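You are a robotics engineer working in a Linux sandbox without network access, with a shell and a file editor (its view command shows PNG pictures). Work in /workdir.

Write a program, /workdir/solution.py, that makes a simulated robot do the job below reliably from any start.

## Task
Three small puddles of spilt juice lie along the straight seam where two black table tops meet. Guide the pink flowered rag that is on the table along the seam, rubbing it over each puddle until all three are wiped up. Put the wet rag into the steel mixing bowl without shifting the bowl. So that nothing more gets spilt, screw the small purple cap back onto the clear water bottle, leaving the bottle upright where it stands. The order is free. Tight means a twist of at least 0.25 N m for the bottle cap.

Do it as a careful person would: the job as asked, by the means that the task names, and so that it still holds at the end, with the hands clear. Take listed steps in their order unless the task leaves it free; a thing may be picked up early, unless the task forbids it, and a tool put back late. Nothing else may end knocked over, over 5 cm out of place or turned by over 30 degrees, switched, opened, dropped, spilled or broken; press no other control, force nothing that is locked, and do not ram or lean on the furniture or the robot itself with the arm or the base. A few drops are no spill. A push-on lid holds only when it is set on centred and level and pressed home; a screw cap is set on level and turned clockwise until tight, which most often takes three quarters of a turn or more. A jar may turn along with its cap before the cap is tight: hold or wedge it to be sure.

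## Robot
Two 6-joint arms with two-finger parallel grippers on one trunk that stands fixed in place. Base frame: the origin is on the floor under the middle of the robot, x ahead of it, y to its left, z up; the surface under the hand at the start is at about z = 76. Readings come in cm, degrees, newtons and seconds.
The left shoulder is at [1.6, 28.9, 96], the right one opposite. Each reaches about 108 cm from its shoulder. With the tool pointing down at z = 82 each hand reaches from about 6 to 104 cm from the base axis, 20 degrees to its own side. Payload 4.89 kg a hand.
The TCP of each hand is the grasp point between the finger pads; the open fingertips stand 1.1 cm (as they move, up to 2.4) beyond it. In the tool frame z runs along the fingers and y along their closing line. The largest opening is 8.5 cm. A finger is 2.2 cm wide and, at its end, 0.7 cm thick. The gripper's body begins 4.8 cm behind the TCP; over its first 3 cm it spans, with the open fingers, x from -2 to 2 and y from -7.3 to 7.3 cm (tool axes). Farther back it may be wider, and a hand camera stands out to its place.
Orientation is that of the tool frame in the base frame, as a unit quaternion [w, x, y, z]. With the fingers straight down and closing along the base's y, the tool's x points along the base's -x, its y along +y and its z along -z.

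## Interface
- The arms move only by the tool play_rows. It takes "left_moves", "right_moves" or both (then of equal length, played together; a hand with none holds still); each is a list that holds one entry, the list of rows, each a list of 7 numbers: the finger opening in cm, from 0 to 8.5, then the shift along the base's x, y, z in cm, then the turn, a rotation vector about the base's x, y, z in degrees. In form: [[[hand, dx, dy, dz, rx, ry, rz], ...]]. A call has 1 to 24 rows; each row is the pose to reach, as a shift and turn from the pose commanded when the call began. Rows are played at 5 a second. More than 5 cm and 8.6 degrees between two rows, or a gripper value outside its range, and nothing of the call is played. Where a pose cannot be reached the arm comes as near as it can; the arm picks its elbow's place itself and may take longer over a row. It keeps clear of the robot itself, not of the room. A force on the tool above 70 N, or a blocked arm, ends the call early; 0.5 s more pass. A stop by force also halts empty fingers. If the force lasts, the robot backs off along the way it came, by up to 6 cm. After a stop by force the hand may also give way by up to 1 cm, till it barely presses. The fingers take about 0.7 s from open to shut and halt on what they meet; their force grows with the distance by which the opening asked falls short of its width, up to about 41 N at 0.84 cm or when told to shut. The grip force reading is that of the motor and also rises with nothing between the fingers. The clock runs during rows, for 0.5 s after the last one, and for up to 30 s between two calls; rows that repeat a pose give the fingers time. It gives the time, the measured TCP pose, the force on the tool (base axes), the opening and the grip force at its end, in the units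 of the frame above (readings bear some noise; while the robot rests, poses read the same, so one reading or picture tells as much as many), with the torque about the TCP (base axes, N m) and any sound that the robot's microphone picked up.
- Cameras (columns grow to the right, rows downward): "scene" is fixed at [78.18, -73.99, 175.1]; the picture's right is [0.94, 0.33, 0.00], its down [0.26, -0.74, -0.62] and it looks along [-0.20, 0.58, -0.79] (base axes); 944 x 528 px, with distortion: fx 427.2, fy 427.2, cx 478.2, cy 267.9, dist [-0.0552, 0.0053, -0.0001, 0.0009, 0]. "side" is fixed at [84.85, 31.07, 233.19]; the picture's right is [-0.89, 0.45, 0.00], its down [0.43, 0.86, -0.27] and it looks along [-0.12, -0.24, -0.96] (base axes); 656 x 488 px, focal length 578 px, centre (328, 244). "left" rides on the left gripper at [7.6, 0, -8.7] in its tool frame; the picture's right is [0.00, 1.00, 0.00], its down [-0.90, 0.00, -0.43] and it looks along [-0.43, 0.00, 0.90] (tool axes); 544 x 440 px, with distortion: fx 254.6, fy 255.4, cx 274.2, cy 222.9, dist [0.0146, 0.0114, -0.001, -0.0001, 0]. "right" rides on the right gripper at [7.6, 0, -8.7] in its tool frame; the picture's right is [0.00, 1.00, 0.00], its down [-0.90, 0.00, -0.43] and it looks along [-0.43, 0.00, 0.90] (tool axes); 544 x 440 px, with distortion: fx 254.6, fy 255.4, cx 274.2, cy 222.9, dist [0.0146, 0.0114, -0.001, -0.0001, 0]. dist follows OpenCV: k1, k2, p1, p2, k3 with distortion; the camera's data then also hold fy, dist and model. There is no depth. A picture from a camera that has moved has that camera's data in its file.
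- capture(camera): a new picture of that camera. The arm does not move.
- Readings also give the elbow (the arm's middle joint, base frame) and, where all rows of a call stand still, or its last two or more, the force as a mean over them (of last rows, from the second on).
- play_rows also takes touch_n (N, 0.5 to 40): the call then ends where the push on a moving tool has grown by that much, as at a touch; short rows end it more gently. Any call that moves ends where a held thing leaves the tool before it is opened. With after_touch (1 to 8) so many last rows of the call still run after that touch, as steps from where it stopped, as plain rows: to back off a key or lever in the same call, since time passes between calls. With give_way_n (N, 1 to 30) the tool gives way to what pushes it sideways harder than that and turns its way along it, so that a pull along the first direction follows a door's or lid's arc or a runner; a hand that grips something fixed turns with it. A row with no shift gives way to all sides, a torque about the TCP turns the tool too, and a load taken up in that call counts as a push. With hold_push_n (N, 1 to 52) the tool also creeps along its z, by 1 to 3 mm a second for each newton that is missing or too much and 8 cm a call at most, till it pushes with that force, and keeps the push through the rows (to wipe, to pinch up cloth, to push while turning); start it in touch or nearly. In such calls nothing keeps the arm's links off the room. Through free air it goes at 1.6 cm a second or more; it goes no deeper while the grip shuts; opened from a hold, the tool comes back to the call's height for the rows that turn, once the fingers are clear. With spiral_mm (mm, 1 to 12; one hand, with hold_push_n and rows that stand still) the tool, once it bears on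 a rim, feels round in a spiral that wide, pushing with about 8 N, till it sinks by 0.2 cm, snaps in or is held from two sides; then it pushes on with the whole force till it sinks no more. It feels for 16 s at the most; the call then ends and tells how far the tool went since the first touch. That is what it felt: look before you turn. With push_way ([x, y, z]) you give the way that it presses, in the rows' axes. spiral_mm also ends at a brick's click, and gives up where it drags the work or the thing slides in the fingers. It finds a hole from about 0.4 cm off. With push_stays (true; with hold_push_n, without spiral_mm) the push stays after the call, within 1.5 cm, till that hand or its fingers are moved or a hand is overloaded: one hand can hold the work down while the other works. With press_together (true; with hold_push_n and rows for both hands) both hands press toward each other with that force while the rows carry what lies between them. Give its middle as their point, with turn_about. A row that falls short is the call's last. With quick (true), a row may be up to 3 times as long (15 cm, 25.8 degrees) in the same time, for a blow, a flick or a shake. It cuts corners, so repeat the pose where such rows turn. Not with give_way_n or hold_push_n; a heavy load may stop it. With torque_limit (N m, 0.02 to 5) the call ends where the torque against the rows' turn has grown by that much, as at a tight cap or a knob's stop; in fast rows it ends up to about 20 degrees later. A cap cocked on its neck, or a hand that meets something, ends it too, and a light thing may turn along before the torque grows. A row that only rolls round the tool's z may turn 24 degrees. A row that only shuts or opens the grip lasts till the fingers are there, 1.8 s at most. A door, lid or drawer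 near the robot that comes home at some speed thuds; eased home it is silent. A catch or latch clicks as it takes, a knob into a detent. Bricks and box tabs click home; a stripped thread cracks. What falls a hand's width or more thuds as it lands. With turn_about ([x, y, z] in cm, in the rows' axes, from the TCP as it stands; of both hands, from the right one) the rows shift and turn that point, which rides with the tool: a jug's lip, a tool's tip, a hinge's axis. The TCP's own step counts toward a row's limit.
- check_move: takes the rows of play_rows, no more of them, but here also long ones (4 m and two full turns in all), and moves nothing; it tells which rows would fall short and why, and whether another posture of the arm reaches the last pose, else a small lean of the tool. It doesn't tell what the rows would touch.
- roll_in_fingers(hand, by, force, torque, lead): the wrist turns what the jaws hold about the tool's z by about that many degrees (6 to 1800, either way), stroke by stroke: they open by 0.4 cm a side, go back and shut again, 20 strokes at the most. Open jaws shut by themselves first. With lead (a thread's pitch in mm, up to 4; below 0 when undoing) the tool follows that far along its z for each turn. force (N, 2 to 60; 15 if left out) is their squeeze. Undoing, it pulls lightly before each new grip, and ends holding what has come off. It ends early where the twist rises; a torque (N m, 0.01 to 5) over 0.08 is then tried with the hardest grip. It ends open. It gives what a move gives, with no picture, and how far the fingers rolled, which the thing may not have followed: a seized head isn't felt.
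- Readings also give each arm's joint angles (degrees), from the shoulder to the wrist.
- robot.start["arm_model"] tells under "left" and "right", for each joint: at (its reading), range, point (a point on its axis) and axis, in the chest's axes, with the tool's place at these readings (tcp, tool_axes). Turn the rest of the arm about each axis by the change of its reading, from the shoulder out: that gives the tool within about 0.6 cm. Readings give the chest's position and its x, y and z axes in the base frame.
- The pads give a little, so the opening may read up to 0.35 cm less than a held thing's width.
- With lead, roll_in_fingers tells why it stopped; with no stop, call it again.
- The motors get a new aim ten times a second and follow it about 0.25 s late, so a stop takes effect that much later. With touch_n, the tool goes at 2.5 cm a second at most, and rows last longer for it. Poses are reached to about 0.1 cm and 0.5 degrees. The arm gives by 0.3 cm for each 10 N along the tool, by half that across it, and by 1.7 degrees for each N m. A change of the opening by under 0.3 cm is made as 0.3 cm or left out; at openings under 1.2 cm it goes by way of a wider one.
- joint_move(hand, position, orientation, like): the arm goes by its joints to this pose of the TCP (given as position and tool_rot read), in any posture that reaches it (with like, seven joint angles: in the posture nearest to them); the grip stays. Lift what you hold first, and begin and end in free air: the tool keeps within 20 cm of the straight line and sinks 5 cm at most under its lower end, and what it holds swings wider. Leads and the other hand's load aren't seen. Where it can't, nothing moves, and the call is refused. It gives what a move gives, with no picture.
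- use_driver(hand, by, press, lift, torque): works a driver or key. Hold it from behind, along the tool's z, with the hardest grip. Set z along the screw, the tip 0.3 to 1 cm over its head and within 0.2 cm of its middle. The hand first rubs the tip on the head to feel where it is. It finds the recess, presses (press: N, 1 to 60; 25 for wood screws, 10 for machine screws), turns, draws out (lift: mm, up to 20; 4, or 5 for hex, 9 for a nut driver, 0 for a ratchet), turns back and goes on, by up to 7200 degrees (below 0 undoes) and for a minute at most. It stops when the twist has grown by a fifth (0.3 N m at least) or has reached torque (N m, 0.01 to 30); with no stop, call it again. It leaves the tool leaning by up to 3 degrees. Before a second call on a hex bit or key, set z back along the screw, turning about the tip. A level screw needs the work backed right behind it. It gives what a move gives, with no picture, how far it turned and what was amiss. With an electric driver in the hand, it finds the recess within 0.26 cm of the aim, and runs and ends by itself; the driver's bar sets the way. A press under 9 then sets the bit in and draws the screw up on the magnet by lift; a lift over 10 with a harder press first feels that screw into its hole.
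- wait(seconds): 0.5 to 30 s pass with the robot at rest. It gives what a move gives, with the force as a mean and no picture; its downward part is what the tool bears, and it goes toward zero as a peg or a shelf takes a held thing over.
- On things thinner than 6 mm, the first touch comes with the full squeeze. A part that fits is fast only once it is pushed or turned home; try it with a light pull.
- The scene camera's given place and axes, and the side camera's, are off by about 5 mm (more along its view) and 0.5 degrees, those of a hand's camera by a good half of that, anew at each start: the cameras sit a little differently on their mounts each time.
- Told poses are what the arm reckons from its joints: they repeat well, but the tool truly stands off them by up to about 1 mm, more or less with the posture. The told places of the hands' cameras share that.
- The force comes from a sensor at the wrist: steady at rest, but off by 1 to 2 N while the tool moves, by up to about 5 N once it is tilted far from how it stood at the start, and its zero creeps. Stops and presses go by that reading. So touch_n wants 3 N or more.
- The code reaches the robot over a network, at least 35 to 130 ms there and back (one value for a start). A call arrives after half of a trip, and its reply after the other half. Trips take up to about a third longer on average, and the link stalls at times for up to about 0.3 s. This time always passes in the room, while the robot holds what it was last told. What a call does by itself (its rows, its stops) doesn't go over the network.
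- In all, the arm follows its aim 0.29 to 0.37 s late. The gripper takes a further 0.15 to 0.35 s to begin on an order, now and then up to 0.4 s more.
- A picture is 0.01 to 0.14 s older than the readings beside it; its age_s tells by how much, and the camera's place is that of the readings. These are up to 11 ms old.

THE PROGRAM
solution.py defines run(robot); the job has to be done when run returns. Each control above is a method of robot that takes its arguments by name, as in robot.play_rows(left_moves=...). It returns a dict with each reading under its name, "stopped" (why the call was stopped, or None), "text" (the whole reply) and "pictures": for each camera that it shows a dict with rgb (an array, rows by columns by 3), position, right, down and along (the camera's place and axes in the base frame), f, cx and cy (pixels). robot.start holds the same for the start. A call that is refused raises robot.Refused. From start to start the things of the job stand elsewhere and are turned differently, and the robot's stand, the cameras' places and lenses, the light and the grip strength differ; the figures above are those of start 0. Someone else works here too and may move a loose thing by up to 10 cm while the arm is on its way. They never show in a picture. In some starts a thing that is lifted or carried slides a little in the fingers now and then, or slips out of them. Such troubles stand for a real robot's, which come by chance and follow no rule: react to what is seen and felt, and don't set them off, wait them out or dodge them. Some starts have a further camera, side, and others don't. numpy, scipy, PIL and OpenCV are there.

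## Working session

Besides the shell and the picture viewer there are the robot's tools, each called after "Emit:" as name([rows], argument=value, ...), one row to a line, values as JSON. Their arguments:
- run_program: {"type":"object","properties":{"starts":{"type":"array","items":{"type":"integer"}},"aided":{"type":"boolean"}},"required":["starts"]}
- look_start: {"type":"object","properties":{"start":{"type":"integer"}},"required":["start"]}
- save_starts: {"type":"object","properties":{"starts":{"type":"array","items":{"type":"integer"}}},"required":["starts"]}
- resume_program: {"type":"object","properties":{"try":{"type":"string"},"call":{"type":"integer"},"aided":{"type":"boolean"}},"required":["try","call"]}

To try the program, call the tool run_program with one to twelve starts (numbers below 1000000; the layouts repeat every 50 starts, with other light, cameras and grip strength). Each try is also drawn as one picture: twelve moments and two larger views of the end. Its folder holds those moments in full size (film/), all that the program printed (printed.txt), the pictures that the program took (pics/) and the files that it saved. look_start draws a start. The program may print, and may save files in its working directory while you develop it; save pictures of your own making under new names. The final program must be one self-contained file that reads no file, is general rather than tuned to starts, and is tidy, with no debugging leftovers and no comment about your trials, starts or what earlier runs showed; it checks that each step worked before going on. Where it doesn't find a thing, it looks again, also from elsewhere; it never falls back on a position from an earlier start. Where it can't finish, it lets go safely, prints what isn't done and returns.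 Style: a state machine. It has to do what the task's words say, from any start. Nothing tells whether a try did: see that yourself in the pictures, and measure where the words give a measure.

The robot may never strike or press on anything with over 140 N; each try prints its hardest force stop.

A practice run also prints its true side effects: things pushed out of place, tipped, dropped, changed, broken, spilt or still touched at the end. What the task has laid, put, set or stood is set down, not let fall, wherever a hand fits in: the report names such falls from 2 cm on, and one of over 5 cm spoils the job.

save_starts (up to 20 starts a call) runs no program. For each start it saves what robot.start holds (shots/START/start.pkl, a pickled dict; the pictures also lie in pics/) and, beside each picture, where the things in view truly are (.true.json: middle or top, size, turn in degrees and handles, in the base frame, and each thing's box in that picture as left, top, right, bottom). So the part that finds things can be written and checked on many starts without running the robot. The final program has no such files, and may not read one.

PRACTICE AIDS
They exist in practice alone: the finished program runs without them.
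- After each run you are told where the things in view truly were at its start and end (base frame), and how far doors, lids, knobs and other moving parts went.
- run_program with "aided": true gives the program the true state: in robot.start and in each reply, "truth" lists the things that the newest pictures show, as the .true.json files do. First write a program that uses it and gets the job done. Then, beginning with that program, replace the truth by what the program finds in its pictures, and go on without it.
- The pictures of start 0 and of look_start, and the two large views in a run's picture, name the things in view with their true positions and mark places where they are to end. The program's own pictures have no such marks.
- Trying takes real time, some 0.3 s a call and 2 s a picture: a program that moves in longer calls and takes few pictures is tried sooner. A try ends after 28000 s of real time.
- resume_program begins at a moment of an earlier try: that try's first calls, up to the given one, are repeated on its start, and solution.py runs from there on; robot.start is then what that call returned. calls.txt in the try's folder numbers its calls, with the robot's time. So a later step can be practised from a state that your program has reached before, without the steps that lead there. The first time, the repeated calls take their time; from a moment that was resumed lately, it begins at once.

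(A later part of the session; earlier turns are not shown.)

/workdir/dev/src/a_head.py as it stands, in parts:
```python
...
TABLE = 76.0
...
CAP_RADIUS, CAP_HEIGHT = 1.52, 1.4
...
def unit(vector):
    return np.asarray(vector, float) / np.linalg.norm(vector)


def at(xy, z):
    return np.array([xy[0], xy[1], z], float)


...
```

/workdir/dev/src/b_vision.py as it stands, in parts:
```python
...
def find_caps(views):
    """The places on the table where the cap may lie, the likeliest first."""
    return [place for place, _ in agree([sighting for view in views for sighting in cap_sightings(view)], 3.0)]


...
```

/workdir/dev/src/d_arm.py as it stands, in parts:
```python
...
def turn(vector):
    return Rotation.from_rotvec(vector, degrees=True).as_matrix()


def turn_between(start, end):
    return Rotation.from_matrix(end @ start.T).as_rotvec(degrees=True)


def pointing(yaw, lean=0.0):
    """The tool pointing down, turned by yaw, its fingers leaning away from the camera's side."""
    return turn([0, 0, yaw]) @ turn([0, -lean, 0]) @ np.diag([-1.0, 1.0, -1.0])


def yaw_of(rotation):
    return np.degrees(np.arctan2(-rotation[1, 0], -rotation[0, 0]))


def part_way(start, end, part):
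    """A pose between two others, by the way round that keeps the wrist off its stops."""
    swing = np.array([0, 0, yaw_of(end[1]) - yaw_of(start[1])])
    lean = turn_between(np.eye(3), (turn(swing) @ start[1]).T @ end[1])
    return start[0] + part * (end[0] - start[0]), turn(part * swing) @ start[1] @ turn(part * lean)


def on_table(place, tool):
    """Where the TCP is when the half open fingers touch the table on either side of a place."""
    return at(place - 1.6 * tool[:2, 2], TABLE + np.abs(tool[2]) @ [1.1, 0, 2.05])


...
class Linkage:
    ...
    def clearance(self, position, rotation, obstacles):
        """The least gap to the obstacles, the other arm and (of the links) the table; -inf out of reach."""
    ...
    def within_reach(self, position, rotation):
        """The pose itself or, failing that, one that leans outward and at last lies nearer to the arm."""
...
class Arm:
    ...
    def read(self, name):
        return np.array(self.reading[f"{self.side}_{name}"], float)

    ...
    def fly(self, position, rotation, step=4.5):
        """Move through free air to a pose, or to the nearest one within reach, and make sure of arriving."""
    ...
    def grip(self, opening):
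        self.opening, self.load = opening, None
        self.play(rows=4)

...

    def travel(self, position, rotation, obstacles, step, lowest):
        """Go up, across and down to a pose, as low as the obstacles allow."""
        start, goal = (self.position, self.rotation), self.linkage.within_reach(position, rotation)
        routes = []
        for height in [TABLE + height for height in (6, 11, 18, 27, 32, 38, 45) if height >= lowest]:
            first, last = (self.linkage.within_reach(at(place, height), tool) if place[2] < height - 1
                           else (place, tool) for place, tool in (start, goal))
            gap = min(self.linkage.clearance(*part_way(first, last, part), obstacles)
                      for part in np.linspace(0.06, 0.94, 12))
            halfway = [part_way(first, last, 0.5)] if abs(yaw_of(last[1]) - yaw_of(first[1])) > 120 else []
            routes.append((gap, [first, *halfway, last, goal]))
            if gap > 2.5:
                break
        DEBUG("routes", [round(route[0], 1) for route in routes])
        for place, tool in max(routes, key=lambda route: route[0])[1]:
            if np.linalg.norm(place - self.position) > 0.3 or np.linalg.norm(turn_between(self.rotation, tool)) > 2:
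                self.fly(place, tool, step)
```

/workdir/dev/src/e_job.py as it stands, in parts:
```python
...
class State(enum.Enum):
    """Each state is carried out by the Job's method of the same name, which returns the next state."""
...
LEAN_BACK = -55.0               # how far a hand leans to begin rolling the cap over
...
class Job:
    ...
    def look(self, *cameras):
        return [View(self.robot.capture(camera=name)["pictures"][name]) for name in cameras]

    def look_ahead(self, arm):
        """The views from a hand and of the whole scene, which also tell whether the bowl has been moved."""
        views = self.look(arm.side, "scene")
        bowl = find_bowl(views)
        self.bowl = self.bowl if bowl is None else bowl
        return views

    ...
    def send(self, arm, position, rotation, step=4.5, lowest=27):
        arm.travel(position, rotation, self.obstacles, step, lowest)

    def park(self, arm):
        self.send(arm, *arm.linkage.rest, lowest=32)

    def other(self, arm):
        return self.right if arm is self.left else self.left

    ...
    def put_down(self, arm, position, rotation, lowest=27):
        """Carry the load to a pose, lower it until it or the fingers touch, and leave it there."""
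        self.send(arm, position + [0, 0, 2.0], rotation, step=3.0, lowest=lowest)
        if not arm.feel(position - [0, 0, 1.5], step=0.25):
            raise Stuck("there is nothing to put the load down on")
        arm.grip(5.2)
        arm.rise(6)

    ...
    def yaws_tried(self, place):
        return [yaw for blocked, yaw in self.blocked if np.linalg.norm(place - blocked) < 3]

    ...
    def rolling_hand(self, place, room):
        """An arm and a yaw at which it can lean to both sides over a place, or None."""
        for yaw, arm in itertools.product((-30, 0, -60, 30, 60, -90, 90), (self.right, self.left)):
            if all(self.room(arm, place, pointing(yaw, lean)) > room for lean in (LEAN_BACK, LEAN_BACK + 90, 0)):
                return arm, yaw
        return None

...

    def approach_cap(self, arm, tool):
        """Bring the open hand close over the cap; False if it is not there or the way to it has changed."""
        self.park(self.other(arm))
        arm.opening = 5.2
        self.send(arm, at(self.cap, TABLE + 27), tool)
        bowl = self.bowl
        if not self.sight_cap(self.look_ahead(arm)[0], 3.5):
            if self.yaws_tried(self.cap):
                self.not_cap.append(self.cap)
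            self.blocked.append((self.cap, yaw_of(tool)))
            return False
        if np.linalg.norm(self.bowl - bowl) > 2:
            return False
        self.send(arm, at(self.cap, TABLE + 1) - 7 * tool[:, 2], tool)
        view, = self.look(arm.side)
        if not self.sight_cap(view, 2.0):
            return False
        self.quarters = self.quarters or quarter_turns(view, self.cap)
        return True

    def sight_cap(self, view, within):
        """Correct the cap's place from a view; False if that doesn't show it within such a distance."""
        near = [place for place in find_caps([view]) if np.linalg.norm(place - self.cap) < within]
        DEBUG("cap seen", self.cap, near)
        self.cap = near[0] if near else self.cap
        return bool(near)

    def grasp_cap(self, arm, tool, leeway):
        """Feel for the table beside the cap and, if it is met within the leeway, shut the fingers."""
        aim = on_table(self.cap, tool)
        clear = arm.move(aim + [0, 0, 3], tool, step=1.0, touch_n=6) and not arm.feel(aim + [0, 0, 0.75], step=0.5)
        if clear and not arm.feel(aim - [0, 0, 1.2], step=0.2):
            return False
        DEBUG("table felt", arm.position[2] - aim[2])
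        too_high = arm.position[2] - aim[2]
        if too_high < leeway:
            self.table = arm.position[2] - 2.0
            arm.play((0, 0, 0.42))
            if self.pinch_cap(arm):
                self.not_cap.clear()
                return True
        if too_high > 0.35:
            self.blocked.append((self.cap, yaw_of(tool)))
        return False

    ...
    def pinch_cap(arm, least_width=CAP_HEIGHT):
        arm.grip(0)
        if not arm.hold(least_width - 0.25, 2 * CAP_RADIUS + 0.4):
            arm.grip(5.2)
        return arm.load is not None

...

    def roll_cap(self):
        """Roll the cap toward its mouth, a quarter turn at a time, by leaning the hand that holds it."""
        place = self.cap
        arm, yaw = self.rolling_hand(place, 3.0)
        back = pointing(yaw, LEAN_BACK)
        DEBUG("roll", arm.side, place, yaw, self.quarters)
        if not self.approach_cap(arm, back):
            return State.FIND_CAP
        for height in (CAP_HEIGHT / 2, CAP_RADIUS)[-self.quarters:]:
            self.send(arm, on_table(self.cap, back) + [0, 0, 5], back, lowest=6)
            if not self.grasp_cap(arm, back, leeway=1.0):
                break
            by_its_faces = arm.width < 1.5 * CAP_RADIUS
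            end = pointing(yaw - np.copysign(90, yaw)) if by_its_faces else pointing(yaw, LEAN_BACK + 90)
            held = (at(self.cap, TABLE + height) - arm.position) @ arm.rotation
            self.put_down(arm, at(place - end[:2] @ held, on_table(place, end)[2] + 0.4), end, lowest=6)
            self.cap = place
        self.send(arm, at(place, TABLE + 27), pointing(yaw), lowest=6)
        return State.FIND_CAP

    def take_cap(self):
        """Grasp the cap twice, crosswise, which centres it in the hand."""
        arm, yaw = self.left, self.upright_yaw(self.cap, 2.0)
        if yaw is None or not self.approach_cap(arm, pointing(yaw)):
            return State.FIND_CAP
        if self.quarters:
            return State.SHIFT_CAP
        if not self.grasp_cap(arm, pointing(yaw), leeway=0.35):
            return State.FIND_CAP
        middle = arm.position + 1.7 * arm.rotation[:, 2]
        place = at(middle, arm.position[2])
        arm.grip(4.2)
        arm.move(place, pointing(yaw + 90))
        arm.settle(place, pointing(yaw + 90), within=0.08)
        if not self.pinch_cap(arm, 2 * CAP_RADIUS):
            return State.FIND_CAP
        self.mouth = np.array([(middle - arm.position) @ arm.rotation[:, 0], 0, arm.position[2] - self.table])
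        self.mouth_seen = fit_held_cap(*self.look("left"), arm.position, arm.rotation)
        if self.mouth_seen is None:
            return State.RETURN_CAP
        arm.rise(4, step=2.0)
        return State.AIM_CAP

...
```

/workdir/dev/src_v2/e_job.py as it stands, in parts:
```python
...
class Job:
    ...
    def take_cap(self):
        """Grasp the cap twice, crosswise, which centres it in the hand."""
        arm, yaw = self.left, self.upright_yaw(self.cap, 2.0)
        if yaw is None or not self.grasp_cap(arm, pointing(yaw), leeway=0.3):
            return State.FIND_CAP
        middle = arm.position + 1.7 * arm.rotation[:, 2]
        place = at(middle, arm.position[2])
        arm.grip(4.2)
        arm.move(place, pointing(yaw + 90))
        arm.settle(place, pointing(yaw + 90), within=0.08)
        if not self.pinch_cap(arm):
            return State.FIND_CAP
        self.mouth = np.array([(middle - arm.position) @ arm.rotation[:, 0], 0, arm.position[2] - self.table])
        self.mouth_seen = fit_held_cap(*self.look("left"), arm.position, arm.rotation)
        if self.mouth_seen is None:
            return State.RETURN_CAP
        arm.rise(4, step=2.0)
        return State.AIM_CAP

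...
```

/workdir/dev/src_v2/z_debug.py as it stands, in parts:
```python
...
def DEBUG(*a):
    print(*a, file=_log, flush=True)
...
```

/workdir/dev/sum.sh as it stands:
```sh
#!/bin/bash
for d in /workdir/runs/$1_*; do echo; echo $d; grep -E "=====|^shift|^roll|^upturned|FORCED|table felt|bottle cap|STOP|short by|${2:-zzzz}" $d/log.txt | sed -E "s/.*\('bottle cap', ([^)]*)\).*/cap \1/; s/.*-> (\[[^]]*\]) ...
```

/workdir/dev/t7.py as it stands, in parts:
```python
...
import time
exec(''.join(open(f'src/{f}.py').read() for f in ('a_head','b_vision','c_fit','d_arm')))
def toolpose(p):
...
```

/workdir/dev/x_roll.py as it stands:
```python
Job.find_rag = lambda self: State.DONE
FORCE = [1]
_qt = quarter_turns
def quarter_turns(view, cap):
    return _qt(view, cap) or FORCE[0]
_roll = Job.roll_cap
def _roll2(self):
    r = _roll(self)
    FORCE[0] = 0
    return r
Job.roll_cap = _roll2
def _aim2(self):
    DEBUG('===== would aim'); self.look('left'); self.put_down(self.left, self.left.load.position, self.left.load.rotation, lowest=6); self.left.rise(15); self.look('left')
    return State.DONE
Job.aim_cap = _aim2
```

```bash
/workdir/dev/sum.sh 029
```

```text
/workdir/runs/029_start20

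 survey|
 find_bottle|
 find_cap|
 shift_cap|cap [52.0, 17.0, 76.7], 90.0, 0|upturned [3.05 3.4 ] 0.0|shift right [51.718 16.59 ] -15.000000000000002 [51. 17.] 1|table felt -0.04999999999999716|
 roll_cap|roll right [51. 17.] -30 1|cap [51.1, 17.0, 76.7], 104.0, 0|table felt -0.07689894323753776|
 find_cap|cap [52.2, 17.4, 77.5], 60.0, 90|
 shift_cap|cap [52.2, 17.4, 77.5], 60.0, 90|upturned [3.11 3.  ] 0.06|shift right [52.188 16.894] -29.999999999999996 [45.  5.] 0|table felt -0.060000000000002274|
 take_cap|cap [44.8, 4.9, 77.6], -90.0, 90|upturned [2.27 3.22] 0.15|
 shift_cap|cap [44.8, 4.9, 77.6], -90.0, 90|shift right [44.737  4.433] -45.00000000000001 [45.  5.] 1|table felt -0.060000000000002274|
 roll_cap|roll left [45.  5.] 0 1|cap [45.4, 5.0, 77.6], 179.0, 90|table felt 0.013101056762465646|
 find_cap|cap [45.0, 3.2, 77.6], 89.0, 90|
 shift_cap|cap [45.0, 3.2, 77.6], 89.0, 90|upturned [2.4  3.35] 0.06|shift right [44.922  2.668] -45.00000000000001 [45.  5.] 1|table felt -0.03999999999999204|
 roll_cap|roll left [45.  5.] 0 1|cap [44.9, 4.8, 77.6], 141.0, 90|table felt -0.006898943237544586|
 find_cap|cap [45.1, 4.2, 77.5], -90.0, 90|
 take_cap|cap [45.1, 4.2, 77.5], -90.0, 90|upturned [2.23 3.22] 0.14|
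 shift_cap|cap [45.1, 4.2, 77.5], -90.0, 90|shift right [44.919  3.732] -45.00000000000001 [45.  5.] 1|table felt -0.04999999999999716|
 roll_cap|roll left [45.  5.] 0 1|cap [44.1, 5.1, 77.6], 1.0, 90|table felt 0.013101056762465646|
 find_cap|cap [43.1, 5.1, 76.7], -151.0, 180|
 take_cap|cap [43.1, 5.1, 76.7], -151.0, 180|upturned [2.79 3.29] 0.24|
 shift_cap|cap [43.1, 5.1, 76.7], -151.0, 180|shift right [42.854  4.809] -29.999999999999996 [43.  5.] 2|table felt -0.03999999999999204|
 roll_cap|roll right [43.  5.] 0 2|table felt -0.056898943237541744|table felt -0.06689894323753265|
 find_cap|cap [43.2, 4.9, 76.7], -91.0, 0|
 take_cap|cap [43.2, 4.9, 76.7], -91.0, 0|upturned [2.84 3.27] 0.02|table felt 0.010000000000005116|cap [42.7, 4.8, 76.7], -92.0, 0|
 would aim|cap [42.7, 4.8, 80.7], -92.0, 0|cap [42.7, 4.8, 76.7], -92.0, 0|
/workdir/runs/029_start22

 survey|
 find_bottle|
 find_cap|
 shift_cap|cap [57.0, 27.0, 76.7], 90.0, 0|upturned [3.08 3.55] 0.0|shift right [57.325 26.682] -15.000000000000002 [57. 27.] 1|table felt -0.01999999999999602|
 roll_cap|roll right [57. 27.] -30 1|cap [56.5, 27.0, 76.7], 104.0, 0|table felt -0.01689894323753549|
 find_cap|cap [57.7, 26.7, 77.6], 59.0, 90|
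 shift_cap|cap [57.7, 26.7, 77.6], 59.0, 90|upturned [3.31 2.75] 0.02|shift right [58.609 26.423] -0.0 [59. 15.] 0|table felt -0.030000000000001137|
 take_cap|cap [57.1, 14.6, 77.6], 24.0, 90|upturned [3.2  2.86] 0.04|table felt 0.010000000000005116|
 find_cap|cap [58.1, 15.1, 77.5], 45.0, 90|
 take_cap|cap [58.1, 15.1, 77.5], 45.0, 90|upturned [3.15 2.86] 0.07|table felt 0.01999999999999602|
 find_cap|cap [59.8, 16.1, 77.6], -135.0, 90|
 take_cap|cap [59.8, 16.1, 77.6], -135.0, 90|upturned [3.15 2.93] 0.05|table felt 0.0|
 find_cap|cap [60.1, 15.8, 77.5], -135.0, 90|
 take_cap|cap [60.1, 15.8, 77.5], -135.0, 90|upturned [3.15 2.97] 0.07|table felt 0.010000000000005116|
 find_cap|cap [60.4, 15.4, 77.5], -134.0, 90|
 take_cap|cap [60.4, 15.4, 77.5], -134.0, 90|upturned [3.11 2.93] 0.04|table felt 0.010000000000005116|
 find_cap|
 take_cap|upturned [3.45 3.  ] 0.46|
 shift_cap|shift right [57.422 15.088] -0.0 [57. 15.] 2|table felt -0.009999999999990905|
 roll_cap|roll left [57. 15.] 0 2|cap [56.5, 15.0, 76.7], -29.0, 180|table felt 0.013101056762465646|table felt -0.006898943237544586|
 find_cap|cap [56.8, 14.5, 76.7], -83.0, 0|
 take_cap|cap [56.8, 14.5, 76.7], -83.0, 0|upturned [3.03 3.52] 0.01|table felt 0.010000000000005116|cap [56.9, 14.6, 76.7], -83.0, 0|
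 would aim|cap [56.8, 14.6, 80.7], -83.0, 0|cap [56.9, 14.7, 76.7], -83.0, 0|
/workdir/runs/029_start49

 survey|
 find_bottle|cap [57.0, 27.0, 76.7], 90.0, 0|
 find_cap|
 shift_cap|cap [57.0, 27.0, 76.7], 90.0, 0|upturned [3.04 3.49] 0.01|shift right [57.071 27.243] -59.99999999999999 [73. 15.] 1|table felt 0.07000000000000739|
 roll_cap|roll right [73. 15.] -60 1|[41] 64.4 r 10x[5.2, 4.58, 3.95, 0.02, 12.08, 47.81, -60.84]  -> [70.11, 12.55, 102.9] yaw -12.5 lean [-21.9, |
/workdir/runs/029_start6

 survey|
 find_bottle|
 find_cap|
 shift_cap|cap [62.0, 22.0, 76.7], 90.0, 0|upturned [3.04 3.54] -0.01|shift right [62.066 21.495] -29.999999999999996 [ 49. -17.] 1|table felt -0.01999999999999602|
 roll_cap|roll right [ 49. -17.] -30 1|cap [48.7, -16.9, 76.7], 123.0, 0|table felt -0.006898943237544586|
 find_cap|cap [49.6, -17.6, 77.6], 59.0, 90|
 take_cap|cap [49.6, -17.6, 77.6], 59.0, 90|upturned [3.34 2.69] 0.03|table felt 0.0|
 find_cap|cap [50.1, -17.3, 77.6], 89.0, 90|
 take_cap|cap [50.1, -17.3, 77.6], 89.0, 90|upturned [2.95 3.1 ] 0.04|table felt -0.009999999999990905|
 find_cap|cap [50.4, -18.8, 77.6], 90.0, 90|
 take_cap|cap [50.4, -18.8, 77.6], 90.0, 90|upturned [3.1 2.9] 0.05|table felt 0.010000000000005116|
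 find_cap|cap [50.9, -19.1, 77.6], 90.0, 90|
 take_cap|cap [50.9, -19.1, 77.6], 90.0, 90|upturned [3.1  2.95] 0.03|table felt 0.010000000000005116|
 find_cap|cap [51.2, -18.9, 77.5], 90.0, 90|
 take_cap|cap [51.2, -18.9, 77.5], 90.0, 90|upturned [2.9 3.1] 0.03|table felt 0.010000000000005116|
 find_cap|cap [51.6, -19.0, 77.5], 89.0, 90|
 take_cap|cap [51.6, -19.0, 77.5], 89.0, 90|upturned [2.95 3.1 ] 0.03|table felt 0.01999999999999602|
 find_cap|cap [52.0, -19.0, 77.6], 90.0, 90|
 take_cap|cap [52.0, -19.0, 77.6], 90.0, 90|upturned [3.1  2.95] 0.02|table felt 0.010000000000005116|
 find_cap|cap [52.3, -19.0, 77.5], 90.0, 90|
 take_cap|cap [52.3, -19.0, 77.5], 90.0, 90|upturned [3.1  2.95] 0.06|table felt 0.0|
 find_cap|cap [52.6, -19.0, 77.6], 90.0, 90|
 take_cap|cap [52.6, -19.0, 77.6], 90.0, 90|upturned [3.15 2.85] 0.06|table felt 0.010000000000005116|
 find_cap|cap [52.9, -19.0, 77.5], 90.0, 90|
 take_cap|cap [52.9, -19.0, 77.5], 90.0, 90|upturned [3.1 2.9] 0.03|table felt 0.01999999999999602|
 find_cap|cap [53.3, -19.1, 77.5], 90.0, 90|
 take_cap|cap [53.3, -19.1, 77.5], 90.0, 90|upturned [2.9 3.1] 0.05|table felt 0.01999999999999602|
 find_cap|cap [53.7, -18.9, 77.6], 90.0, 90|
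 take_cap|cap [53.7, -18.9, 77.6], 90.0, 90|upturned [3.05 2.95] 0.03|table felt 0.0|
 find_cap|cap [54.1, -19.0, 77.6], 91.0, 90|
 take_cap|cap [54.1, -19.0, 77.6], 91.0, 90|upturned [3.1 2.9] 0.04|table felt 0.030000000000001137|
 find_cap|cap [54.4, -18.9, 77.5], 90.0, 90|
 take_cap|cap [54.4, -18.9, 77.5], 90.0, 90|upturned [3.1 2.9] 0.03|table felt 0.030000000000001137|
```

```bash
cd /workdir/runs; tail -14 029_start49/log.txt | cut -c1-420
```

```text
[37] 55.9 r 4x[5.2, 0.0, 0.0, 0.0, 0.0, 0.0, 0.0]  -> [73.02, 14.98, 78.49] yaw 74.9 lean [0.1, 0.1] F [-0.1, 0.0, 0.8] T [-0.02, -0.03, 0.0] w 5.21 g 0.0 
[38] 57.1 r 2x[5.2, 0.0, 0.0, 6.0, 0.0, 0.0, 0.0]  -> [73.03, 14.98, 84.46] yaw 74.9 lean [0.1, 0.1] F [0.1, 0.2, -0.2] T [-0.03, 0.02, 0.01] w 5.21 g 0.0 
===== roll_cap
roll right [73. 15.] -60 1
routes [np.float64(14.5)]
routes [-inf, -inf, -inf, -inf]
[39] 59.9 r 5x[5.2, 0.0, 0.0, 18.54, 2.59, -3.05, 0.0]  -> [73.05, 15.01, 103.05] yaw 75.3 lean [3.3, 2.4] F [-0.4, 0.0, -0.2] T [-0.02, -0.06, -0.04] w 5.21 g 0.0 
[40] 62.5 r 9x[5.2, -4.61, -3.91, -0.05, 0.95, 17.98, -64.94]  -> [68.42, 11.05, 102.98] yaw 10.4 lean [-10.3, 8.2] F [0.2, 0.1, 0.3] T [-0.03, 0.01, 0.05] w 5.21 g 0.0 
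[41] 64.4 r 10x[5.2, 4.58, 3.95, 0.02, 12.08, 47.81, -60.84]  -> [70.11, 12.55, 102.9] yaw -12.5 lean [-21.9, 19.6] F [-0.5, -0.3, 0.2] T [0.01, -0.09, 0.01] w 5.21 g 0.0  right hand out of reach, approached as far as the arm can: row 5 (row 5: joint 3 at its end (1 is at the shoulder); short by 0.8 cm and 8.0 degrees)
[42] 66.1 r 4x[5.2, -1.69, -1.5, 0.08, -4.81, -18.75, 24.11]  -> [68.36, 11.06, 103.04] yaw 10.2 lean [-10.3, 8.3] F [-0.2, 0.3, 0.0] T [-0.05, -0.03, 0.01] w 5.21 g 0.1 
routes [np.float64(14.5)]
routes [np.float64(14.5)]
[43] 67.2 r 2x[5.2, 0.0, 0.0, 4.96, 0.0, 0.0, 0.0]  -> [68.39, 11.1, 107.93] yaw 10.1 lean [-10.2, 8.3] F [-0.4, 0.2, -0.4] T [-0.04, -0.04, 0.02] w 5.21 g 0.1 
[44] 71.0 r 15x[5.2, -30.39, -53.1, 16.07, -9.2, -9.54, -9.31]  -> [38.0, -42.0, 124.01] yaw -0.1 lean [-0.2, 0.3] F [-0.3, 0.1, 0.5] T [-0.05, -0.05, -0.01] w 5.21 g 0.0 
```

```bash
cd /workdir/dev; cat > ed.py <<'P'
def sub(path, old, new, count=1):
    s=open(path).read()
    assert s.count(old)==count, (path, old, s.count(old))
    open(path,'w').write(s.replace(old,new))
def between(path,a,b,new):
    s=open(path).read(); i=s.index(a); j=len(s) if b is None else s.index(b,i); open(path,'w').write(s[:i]+new+s[j:])
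A,B,C,D,E=['/workdir/dev/src/'+n+'.py' for n in ('a_head','b_vision','c_fit','d_arm','e_job')]
P
python3 - <<'P'
from ed import *
between(D,'def part_way','def on_table','''def part_way(start, end, part, bow):
    """A pose on a way between two others that bows aside, turning the way round that keeps the wrist off its stops."""
    swing = np.array([0, 0, yaw_of(end[1]) - yaw_of(start[1])])
    lean = turn_between(np.eye(3), (turn(swing) @ start[1]).T @ end[1])
    place = start[0] + part * (end[0] - start[0]) + 2 * min(part, 1 - part) * bow
    return place, turn(part * swing) @ start[1] @ turn(part * lean)


''')
between(D,'    def travel',None,'''    def travel(self, position, rotation, obstacles, step, lowest):
        """Go up, across and down to a pose, as low as the obstacles allow and, if need be, nearer to the shoulder."""
        start, goal = (self.position, self.rotation), self.linkage.within_reach(position, rotation)
        inward = at(unit(self.linkage.base - (start[0] + goal[0])[:2] / 2), 0)
        heights = [TABLE + height for height in (6, 11, 18, 27, 32, 38, 45) if height >= lowest]
        routes = []
        for bow, height in itertools.product((0, 20), heights):
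            first, last = (self.linkage.within_reach(at(place, height), tool) if place[2] < height - 1
                           else (place, tool) for place, tool in (start, goal))
            gap = min(self.linkage.clearance(*part_way(first, last, part, bow * inward), obstacles)
                      for part in np.linspace(0.06, 0.94, 12))
            straight = not bow and abs(yaw_of(last[1]) - yaw_of(first[1])) < 120
            routes.append((gap, [first, first if straight else part_way(first, last, 0.5, bow * inward), last, goal]))
            if gap > 2.5:
                break
        DEBUG("routes", [round(float(route[0]), 1) for route in routes])
        for place, tool in max(routes, key=lambda route: route[0])[1]:
            if np.linalg.norm(place - self.position) > 0.3 or np.linalg.norm(turn_between(self.rotation, tool)) > 2:
                self.fly(place, tool, step)


''')
between(E,'    def approach_cap','    def grasp_cap','''    def approach_cap(self, arm, tool):
        """Bring the open hand close over the cap; False if it is not there or the way to it has changed."""
        self.park(self.other(arm))
        arm.opening = 5.2
        self.send(arm, at(self.cap, TABLE + 27), tool)
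        bowl = self.bowl
        if not self.sight_cap(self.look_ahead(arm)[0], 3.5):
            if self.yaws_tried(self.cap):
                self.not_cap.append(self.cap)
            self.blocked.append((self.cap, yaw_of(tool)))
            return False
        if np.linalg.norm(self.bowl - bowl) > 2:
            return False
        self.send(arm, at(self.cap, TABLE + 1) - 7 * tool[:, 2], tool)
        return self.sight_cap(*self.look(arm.side), 2.0)

    def sight_cap(self, view, within):
        """Take the cap's place and how it lies from a view; False if that doesn't show it within such a distance."""
        near = [place for place in find_caps([view]) if np.linalg.norm(place - self.cap) < within]
        DEBUG("cap seen", self.cap, near)
        if near:
            self.cap, self.quarters = near[0], self.quarters or quarter_turns(view, near[0])
        return bool(near)

''')
between(E,'    def roll_cap','    def take_cap','''    def roll_cap(self):
        """Roll the cap a quarter turn toward its mouth by leaning the hand that holds it, or line it up for that."""
        place = self.cap
        arm, yaw = self.rolling_hand(place, 3.0)
        back = pointing(yaw, LEAN_BACK)
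        DEBUG("roll", arm.side, place, yaw, self.quarters)
        if not (self.approach_cap(arm, back) and self.grasp_cap(arm, back, leeway=1.0)):
            return State.FIND_CAP
        held = (at(self.cap, TABLE + (CAP_RADIUS if self.quarters == 1 else 0.7)) - arm.position) @ arm.rotation
        if arm.width < 1.5 * CAP_RADIUS:
            end = pointing(yaw - np.copysign(90, yaw))
        else:
            end, self.quarters = pointing(yaw, LEAN_BACK + 90), self.quarters - 1
        self.put_down(arm, at(place - end[:2] @ held, on_table(place, end)[2] + 0.4), end, lowest=6)
        self.send(arm, at(place, TABLE + 27), pointing(yaw), lowest=6)
        self.cap = place
        return State.ROLL_CAP if self.quarters else State.FIND_CAP

''')
sub(E,'''        if not self.pinch_cap(arm, 2 * CAP_RADIUS):
            return State.FIND_CAP
''','''        if not self.pinch_cap(arm):
            return State.FIND_CAP
        if arm.width < 1.5 * CAP_RADIUS:
            arm.grip(5.2)
            self.quarters = 1
            return State.SHIFT_CAP
''')
P
tail -c 300 src/d_arm.py; head -c 200 src/e_job.py; ./build.sh debug x_roll.py
```

```text
 DEBUG("routes", [round(float(route[0]), 1) for route in routes])
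        for place, tool in max(routes, key=lambda route: route[0])[1]:
            if np.linalg.norm(place - self.position) > 0.3 or np.linalg.norm(turn_between(self.rotation, tool)) > 2:
                self.fly(place, tool, step)


# ---------------------------------------------------------------- the job

class State(enum.Enum):
    """Each state is carried out by the Job's method of the same name, which returns the next state.1389 ../solution.py
```

Emit:
run_program(starts=[20,22,6,49], aided=true)

```text
start 20: the program ran to its end; ended at 263 s after 190 calls; force stops 0; side effects: none; picture: runs/030_start20/film.png
truly, at the start (base frame, cm): spare flowered rag middle [86.3, -47.1, 76.7], its own corners [[87.7, -32.9, 76.1], [80.5, -47.9, 76.2], [84.2, -60.9, 76.2], [89.5, -45.6, 78.5]], 41% lying open; steel mixing bowl middle [50.8, -17.7, 82.2], turned -92.0 degrees; water bottle middle [82.2, 36.1, 87.8], turned 38.0 degrees; bucket lid middle [50.6, 45.3, 103.8], turned 90.0 degrees; bottle cap middle [52.0, 17.0, 76.7], turned 90.0 degrees
truly, at the end (base frame, cm): spare flowered rag middle [86.3, -47.1, 76.7], its own corners [[87.7, -32.9, 76.1], [80.5, -47.9, 76.2], [84.2, -60.9, 76.2], [89.5, -45.6, 78.5]], 41% lying open; steel mixing bowl middle [50.8, -17.7, 82.2], turned -92.0 degrees; water bottle middle [82.2, 36.1, 87.8], turned 38.0 degrees; bottle cap middle [44.7, 5.0, 76.7], turned 65.0 degrees; birthday candle pack middle [71.7, 15.8, 76.9], turned 90.0 degrees; torn wrapper middle [77.1, 6.3, 76.0], its own corners [[79.1, 2.7, 76.0], [77.9, 10.4, 76.0], [75.1, 10.0, 76.1], [76.3, 2.3, 76.0]], 100% lying open; bucket lid middle [50.6, 45.3, 103.8], turned 90.0 degrees; red bucket middle [50.6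, 45.3, 88.8], turned 90.0 degrees
truly, parts that move: carton lid turns from 0 (shut) to 115 (open) degrees: -0 at the start, -0 to -0 on the way, -0 at the end
Not done: the cap is not screwed tight onto the bottle; the puddles are not wiped up; the rag is not in the bowl.

start 22: the program ran to its end; ended at 223 s after 172 calls; force stops 0; side effects: none; picture: runs/030_start22/film.png
truly, at the start (base frame, cm): spare flowered rag middle [91.3, -37.1, 76.7], its own corners [[92.7, -22.9, 76.1], [85.5, -37.9, 76.2], [89.2, -50.9, 76.2], [94.5, -35.6, 78.5]], 41% lying open; steel mixing bowl middle [69.0, -6.4, 82.2], turned -77.0 degrees; water bottle middle [87.2, 46.1, 87.8], turned 38.0 degrees; bucket lid middle [55.6, 55.3, 103.8], turned 90.0 degrees; bottle cap middle [57.0, 27.0, 76.7], turned 90.0 degrees
truly, at the end (base frame, cm): spare flowered rag middle [91.3, -37.1, 76.7], its own corners [[92.7, -22.9, 76.1], [85.5, -37.9, 76.2], [89.2, -50.9, 76.2], [94.5, -35.6, 78.5]], 41% lying open; steel mixing bowl middle [69.0, -6.4, 82.2], turned -77.0 degrees; water bottle middle [87.2, 46.1, 87.8], turned 38.0 degrees; bottle cap middle [44.6, 27.2, 76.7], turned 8.0 degrees; bucket lid middle [55.6, 55.3, 103.8], turned 90.0 degrees; red bucket middle [55.6, 55.3, 88.8], turned 90.0 degrees; birthday candle pack middle [76.7, 25.8, 76.9], turned 90.0 degrees
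truly, parts that move: carton lid turns from 0 (shut) to 115 (open) degrees: -0 at the start, -0 to -0 on the way, -0 at the end
Not done: the cap is not screwed tight onto the bottle; the puddles are not wiped up; the rag is not in the bowl.

start 6: the program ran to its end; ended at 424 s after 289 calls; force stops 0; side effects: none; picture: runs/030_start6/film.png
truly, at the start (base frame, cm): spare flowered rag middle [96.3, -42.1, 76.7], its own corners [[97.7, -27.9, 76.1], [90.5, -42.9, 76.2], [94.2, -55.9, 76.2], [99.5, -40.6, 78.5]], 41% lying open; steel mixing bowl middle [66.6, 0.6, 82.2], turned -171.0 degrees; water bottle middle [92.2, 41.1, 87.8], turned 38.0 degrees; bucket lid middle [60.6, 50.3, 103.8], turned 90.0 degrees; bottle cap middle [62.0, 22.0, 76.7], turned 90.0 degrees
truly, at the end (base frame, cm): spare flowered rag middle [96.3, -42.1, 76.7], its own corners [[97.7, -27.9, 76.1], [90.5, -42.9, 76.2], [94.2, -55.9, 76.2], [99.5, -40.6, 78.5]], 41% lying open; steel mixing bowl middle [66.6, 0.6, 82.2], turned -171.0 degrees; water bottle middle [92.2, 41.1, 87.8], turned 38.0 degrees; bottle cap middle [48.7, -20.5, 76.7], turned 46.0 degrees
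truly, parts that move: carton lid turns from 0 (shut) to 115 (open) degrees: -0 at the start, -0 to -0 on the way, -0 at the end
Something slipped out of the fingers at ROLL_CAP; looking for it.
Something slipped out of the fingers at ROLL_CAP; looking for it.
Not done: the cap is not screwed tight onto the bottle; the puddles are not wiped up; the rag is not in the bowl.

start 49: the program ran to its end; ended at 67 s after 44 calls; force stops 0; side effects: none; picture: runs/030_start49/film.png
truly, at the start (base frame, cm): spare flowered rag middle [91.3, -37.1, 76.7], its own corners [[92.7, -22.9, 76.1], [85.5, -37.9, 76.2], [89.2, -50.9, 76.2], [94.5, -35.6, 78.5]], 41% lying open; steel mixing bowl middle [50.2, 5.8, 82.2], turned -77.0 degrees; water bottle middle [87.2, 46.1, 87.8], turned 38.0 degrees; bottle cap middle [57.0, 27.0, 76.7], turned 90.0 degrees; bucket lid middle [55.6, 55.3, 103.8], turned 90.0 degrees; birthday candle pack middle [76.7, 25.8, 76.9], turned 90.0 degrees
truly, at the end (base frame, cm): spare flowered rag middle [91.3, -37.1, 76.7], its own corners [[92.7, -22.9, 76.1], [85.5, -37.9, 76.2], [89.2, -50.9, 76.2], [94.5, -35.6, 78.5]], 41% lying open; steel mixing bowl middle [50.2, 5.8, 82.2], turned -77.0 degrees; water bottle middle [87.2, 46.1, 87.8], turned 38.0 degrees; bucket lid middle [55.6, 55.3, 103.8], turned 90.0 degrees; red bucket middle [55.6, 55.3, 88.8], turned 90.0 degrees
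truly, parts that move: carton lid turns from 0 (shut) to 115 (open) degrees: -0 at the start, -0 to -0 on the way, -0 at the end
Giving up at ROLL_CAP: the right arm is held up.
Not done: the cap is not screwed tight onto the bottle; the puddles are not wiped up; the rag is not in the bowl.
```

```bash
/workdir/dev/sum.sh 030
```

```text
/workdir/runs/030_start20

 survey|
 find_bottle|
 find_cap|
 shift_cap|cap [52.0, 17.0, 76.7], 90.0, 0|upturned [3.15 3.15] 0.01|cap [52.0, 17.0, 76.7], 90.0, 0|shift right [51.606 16.706] -29.999999999999996 [51. 17.] 1|table felt -0.04999999999999716|
 roll_cap|roll right [51. 17.] -30 1|cap [51.1, 17.0, 76.7], 121.0, 0|table felt -0.056898943237541744|
 find_cap|cap [51.5, 16.5, 77.6], 60.0, 90|
 shift_cap|cap [51.5, 16.5, 77.6], 60.0, 90|upturned [3.2  2.12] 0.01|cap [51.5, 16.5, 77.6], 60.0, 90|shift right [51.848 16.004] -0.0 [51. 17.] 1|table felt -0.09000000000000341|
 roll_cap|roll right [51. 17.] -30 1|cap [50.6, 17.1, 77.6], 55.0, 90|table felt -0.056898943237541744|
 find_cap|cap [50.8, 17.1, 76.7], 27.0, 180|
 shift_cap|cap [50.8, 17.1, 76.7], 27.0, 180|upturned [2.84 3.16] 0.13|cap [50.8, 17.1, 76.7], 27.0, 180|upturned [3.1  3.35] 0.43|shift right [50.477 16.817] -29.999999999999996 [51. 17.] 2|table felt -0.06999999999999318|
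 roll_cap|roll right [51. 17.] -30 2|cap [51.2, 17.0, 76.7], 55.0, 180|table felt -0.026898943237540607|
 roll_cap|roll right [51. 17.] -30 1|cap [51.2, 17.4, 77.6], 60.0, 90|table felt -0.06689894323753265|
 find_cap|cap [49.8, 17.1, 76.7], 35.0, 0|
 shift_cap|cap [49.8, 17.1, 76.7], 35.0, 0|upturned [3.15 3.2 ] 0.01|cap [49.8, 17.1, 76.7], 35.0, 0|upturned [3.   3.51] 0.01|shift right [49.403 16.839] -29.999999999999996 [45.  5.] 0|table felt -0.030000000000001137|
 take_cap|cap [45.3, 5.0, 76.7], 65.0, 0|upturned [2.97 3.11] 0.0|cap [45.3, 5.0, 76.7], 65.0, 0|upturned [3.1  3.05] 0.01|table felt -0.030000000000001137|cap [44.8, 5.0, 76.7], 65.0, 0|
 would aim|cap [44.8, 5.0, 80.7], 65.0, 0|cap [44.7, 5.0, 76.7], 65.0, 0|
/workdir/runs/030_start22

 survey|
 find_bottle|
 find_cap|
 shift_cap|cap [57.0, 27.0, 76.7], 90.0, 0|upturned [3.15 3.25] 0.01|cap [57.0, 27.0, 76.7], 90.0, 0|shift right [57.341 26.618] -15.000000000000002 [57. 27.] 1|table felt -0.009999999999990905|
 roll_cap|roll right [57. 27.] -30 1|cap [56.5, 27.0, 76.7], 104.0, 0|table felt -0.006898943237544586|
 find_cap|cap [57.3, 26.0, 77.6], 60.0, 90|
 shift_cap|cap [57.3, 26.0, 77.6], 60.0, 90|upturned [3.24 2.08] 0.01|cap [57.3, 26.0, 77.6], 60.0, 90|shift right [58.183 25.728] -0.0 [57. 25.] 1|table felt -0.01999999999999602|
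 find_cap|cap [48.4, 27.5, 76.7], 118.0, 180|
 shift_cap|cap [48.4, 27.5, 76.7], 118.0, 180|upturned [3.05 3.2 ] 0.24|cap [48.4, 27.5, 76.7], 118.0, 180|shift right [48.818 27.222] -0.0 [49. 27.] 2|table felt -0.01999999999999602|
 roll_cap|roll right [49. 27.] -30 2|cap [48.5, 27.0, 76.7], 118.0, 180|table felt -0.01689894323753549|
 roll_cap|roll right [49. 27.] -30 1|cap [48.9, 26.7, 77.6], 60.0, 90|table felt -0.01689894323753549|
 find_cap|cap [49.1, 27.3, 76.7], 9.0, 0|
 shift_cap|cap [49.1, 27.3, 76.7], 9.0, 0|upturned [3.25 3.15] 0.0|cap [49.1, 27.3, 76.7], 9.0, 0|upturned [3.1  3.55] 0.0|shift right [49.555 27.077] -0.0 [45. 27.] 0|table felt 0.010000000000005116|
 take_cap|cap [44.6, 27.0, 76.7], 8.0, 0|upturned [3.2  3.24] 0.0|cap [44.6, 27.0, 76.7], 8.0, 0|upturned [3.5 3. ] 0.02|table felt 0.0|cap [44.6, 27.3, 76.7], 7.0, 0|
 would aim|cap [44.6, 27.2, 80.7], 7.0, 0|cap [44.6, 27.2, 76.7], 8.0, 0|
/workdir/runs/030_start49

 survey|
 find_bottle|cap [57.0, 27.0, 76.7], 90.0, 0|
 find_cap|
 shift_cap|cap [57.0, 27.0, 76.7], 90.0, 0|upturned [3.25 3.1 ] 0.01|cap [57.0, 27.0, 76.7], 90.0, 0|shift right [57.03  27.299] -59.99999999999999 [73. 15.] 1|table felt 0.04000000000000625|
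 roll_cap|roll right [73. 15.] -60 1|[41] 60.6 r 10x[5.2, 4.55, 3.95, -0.02, 12.1, 47.42, -61.27]  -> [69.85, 12.36, 102.97] yaw -9.8 lean [-21.1, |
/workdir/runs/030_start6

 survey|
 find_bottle|
 find_cap|
 shift_cap|cap [62.0, 22.0, 76.7], 90.0, 0|upturned [3.04 3.25] -0.0|cap [62.0, 22.0, 76.7], 90.0, 0|shift right [61.997 21.529] -29.999999999999996 [ 49. -17.] 1|table felt -0.01999999999999602|
 roll_cap|roll right [ 49. -17.] -30 1|cap [48.8, -17.0, 76.7], 123.0, 0|table felt -0.006898943237544586|
 find_cap|cap [49.6, -17.6, 77.6], 60.0, 90|
 take_cap|cap [49.6, -17.6, 77.6], 60.0, 90|upturned [3.25 2.02] 0.0|cap [49.6, -17.6, 77.6], 60.0, 90|
 shift_cap|cap [49.6, -17.6, 77.6], 60.0, 90|shift right [ 50.258 -18.033] -0.0 [ 51. -19.] 1|table felt 0.010000000000005116|
 roll_cap|roll right [ 51. -19.] -30 1|cap [49.1, -19.4, 77.5], 22.0, 90|table felt -0.006898943237544586|
 roll_cap|roll right [ 51. -19.] -30 1|cap [49.1, -19.6, 76.7], 45.0, 180|table felt -0.006898943237544586|
 find_bottle|cap [49.8, -21.9, 76.7], -3.0, 180|
 find_cap|cap [49.8, -21.9, 76.7], -3.0, 180|
 take_cap|cap [49.8, -21.9, 76.7], -3.0, 180|upturned [2.8  3.15] 0.06|cap [49.8, -21.9, 76.7], -3.0, 180|upturned [3.  3.5] 0.24|
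 shift_cap|cap [49.8, -21.9, 76.7], -3.0, 180|shift right [ 50.065 -22.283] -0.0 [ 51. -23.] 2|table felt 0.01999999999999602|
 roll_cap|roll right [ 51. -23.] -30 2|table felt 0.013101056762465646|
 roll_cap|roll right [ 51. -23.] -30 1|cap [51.1, -22.8, 77.6], 60.0, 90|table felt -0.006898943237544586|
 find_bottle|cap [46.6, -20.7, 76.7], 4.0, 180|
 find_cap|cap [46.6, -20.7, 76.7], 4.0, 180|
 take_cap|cap [46.6, -20.7, 76.7], 4.0, 180|upturned [3.09 2.94] 0.07|cap [46.6, -20.7, 76.7], 4.0, 180|upturned [3.05 3.5 ] 0.23|
 shift_cap|cap [46.6, -20.7, 76.7], 4.0, 180|shift right [ 46.844 -21.045] -0.0 [ 49. -21.] 2|table felt 0.010000000000005116|
 roll_cap|roll right [ 49. -21.] -30 2|table felt -0.01689894323753549|
 roll_cap|roll right [ 49. -21.] -30 1|cap [49.5, -20.2, 77.6], 60.0, 90|table felt -0.026898943237540607|
 find_cap|cap [48.9, -20.5, 76.7], 47.0, 0|
 take_cap|cap [48.9, -20.5, 76.7], 47.0, 0|upturned [3.19 3.15] 0.0|cap [48.9, -20.5, 76.7], 47.0, 0|upturned [3.52 3.07] 0.01|table felt 0.0|cap [48.8, -20.5, 76.7], 46.0, 0|
 would aim|cap [48.8, -20.5, 80.7], 46.0, 0|cap [48.7, -20.5, 76.7], 46.0, 0|
```

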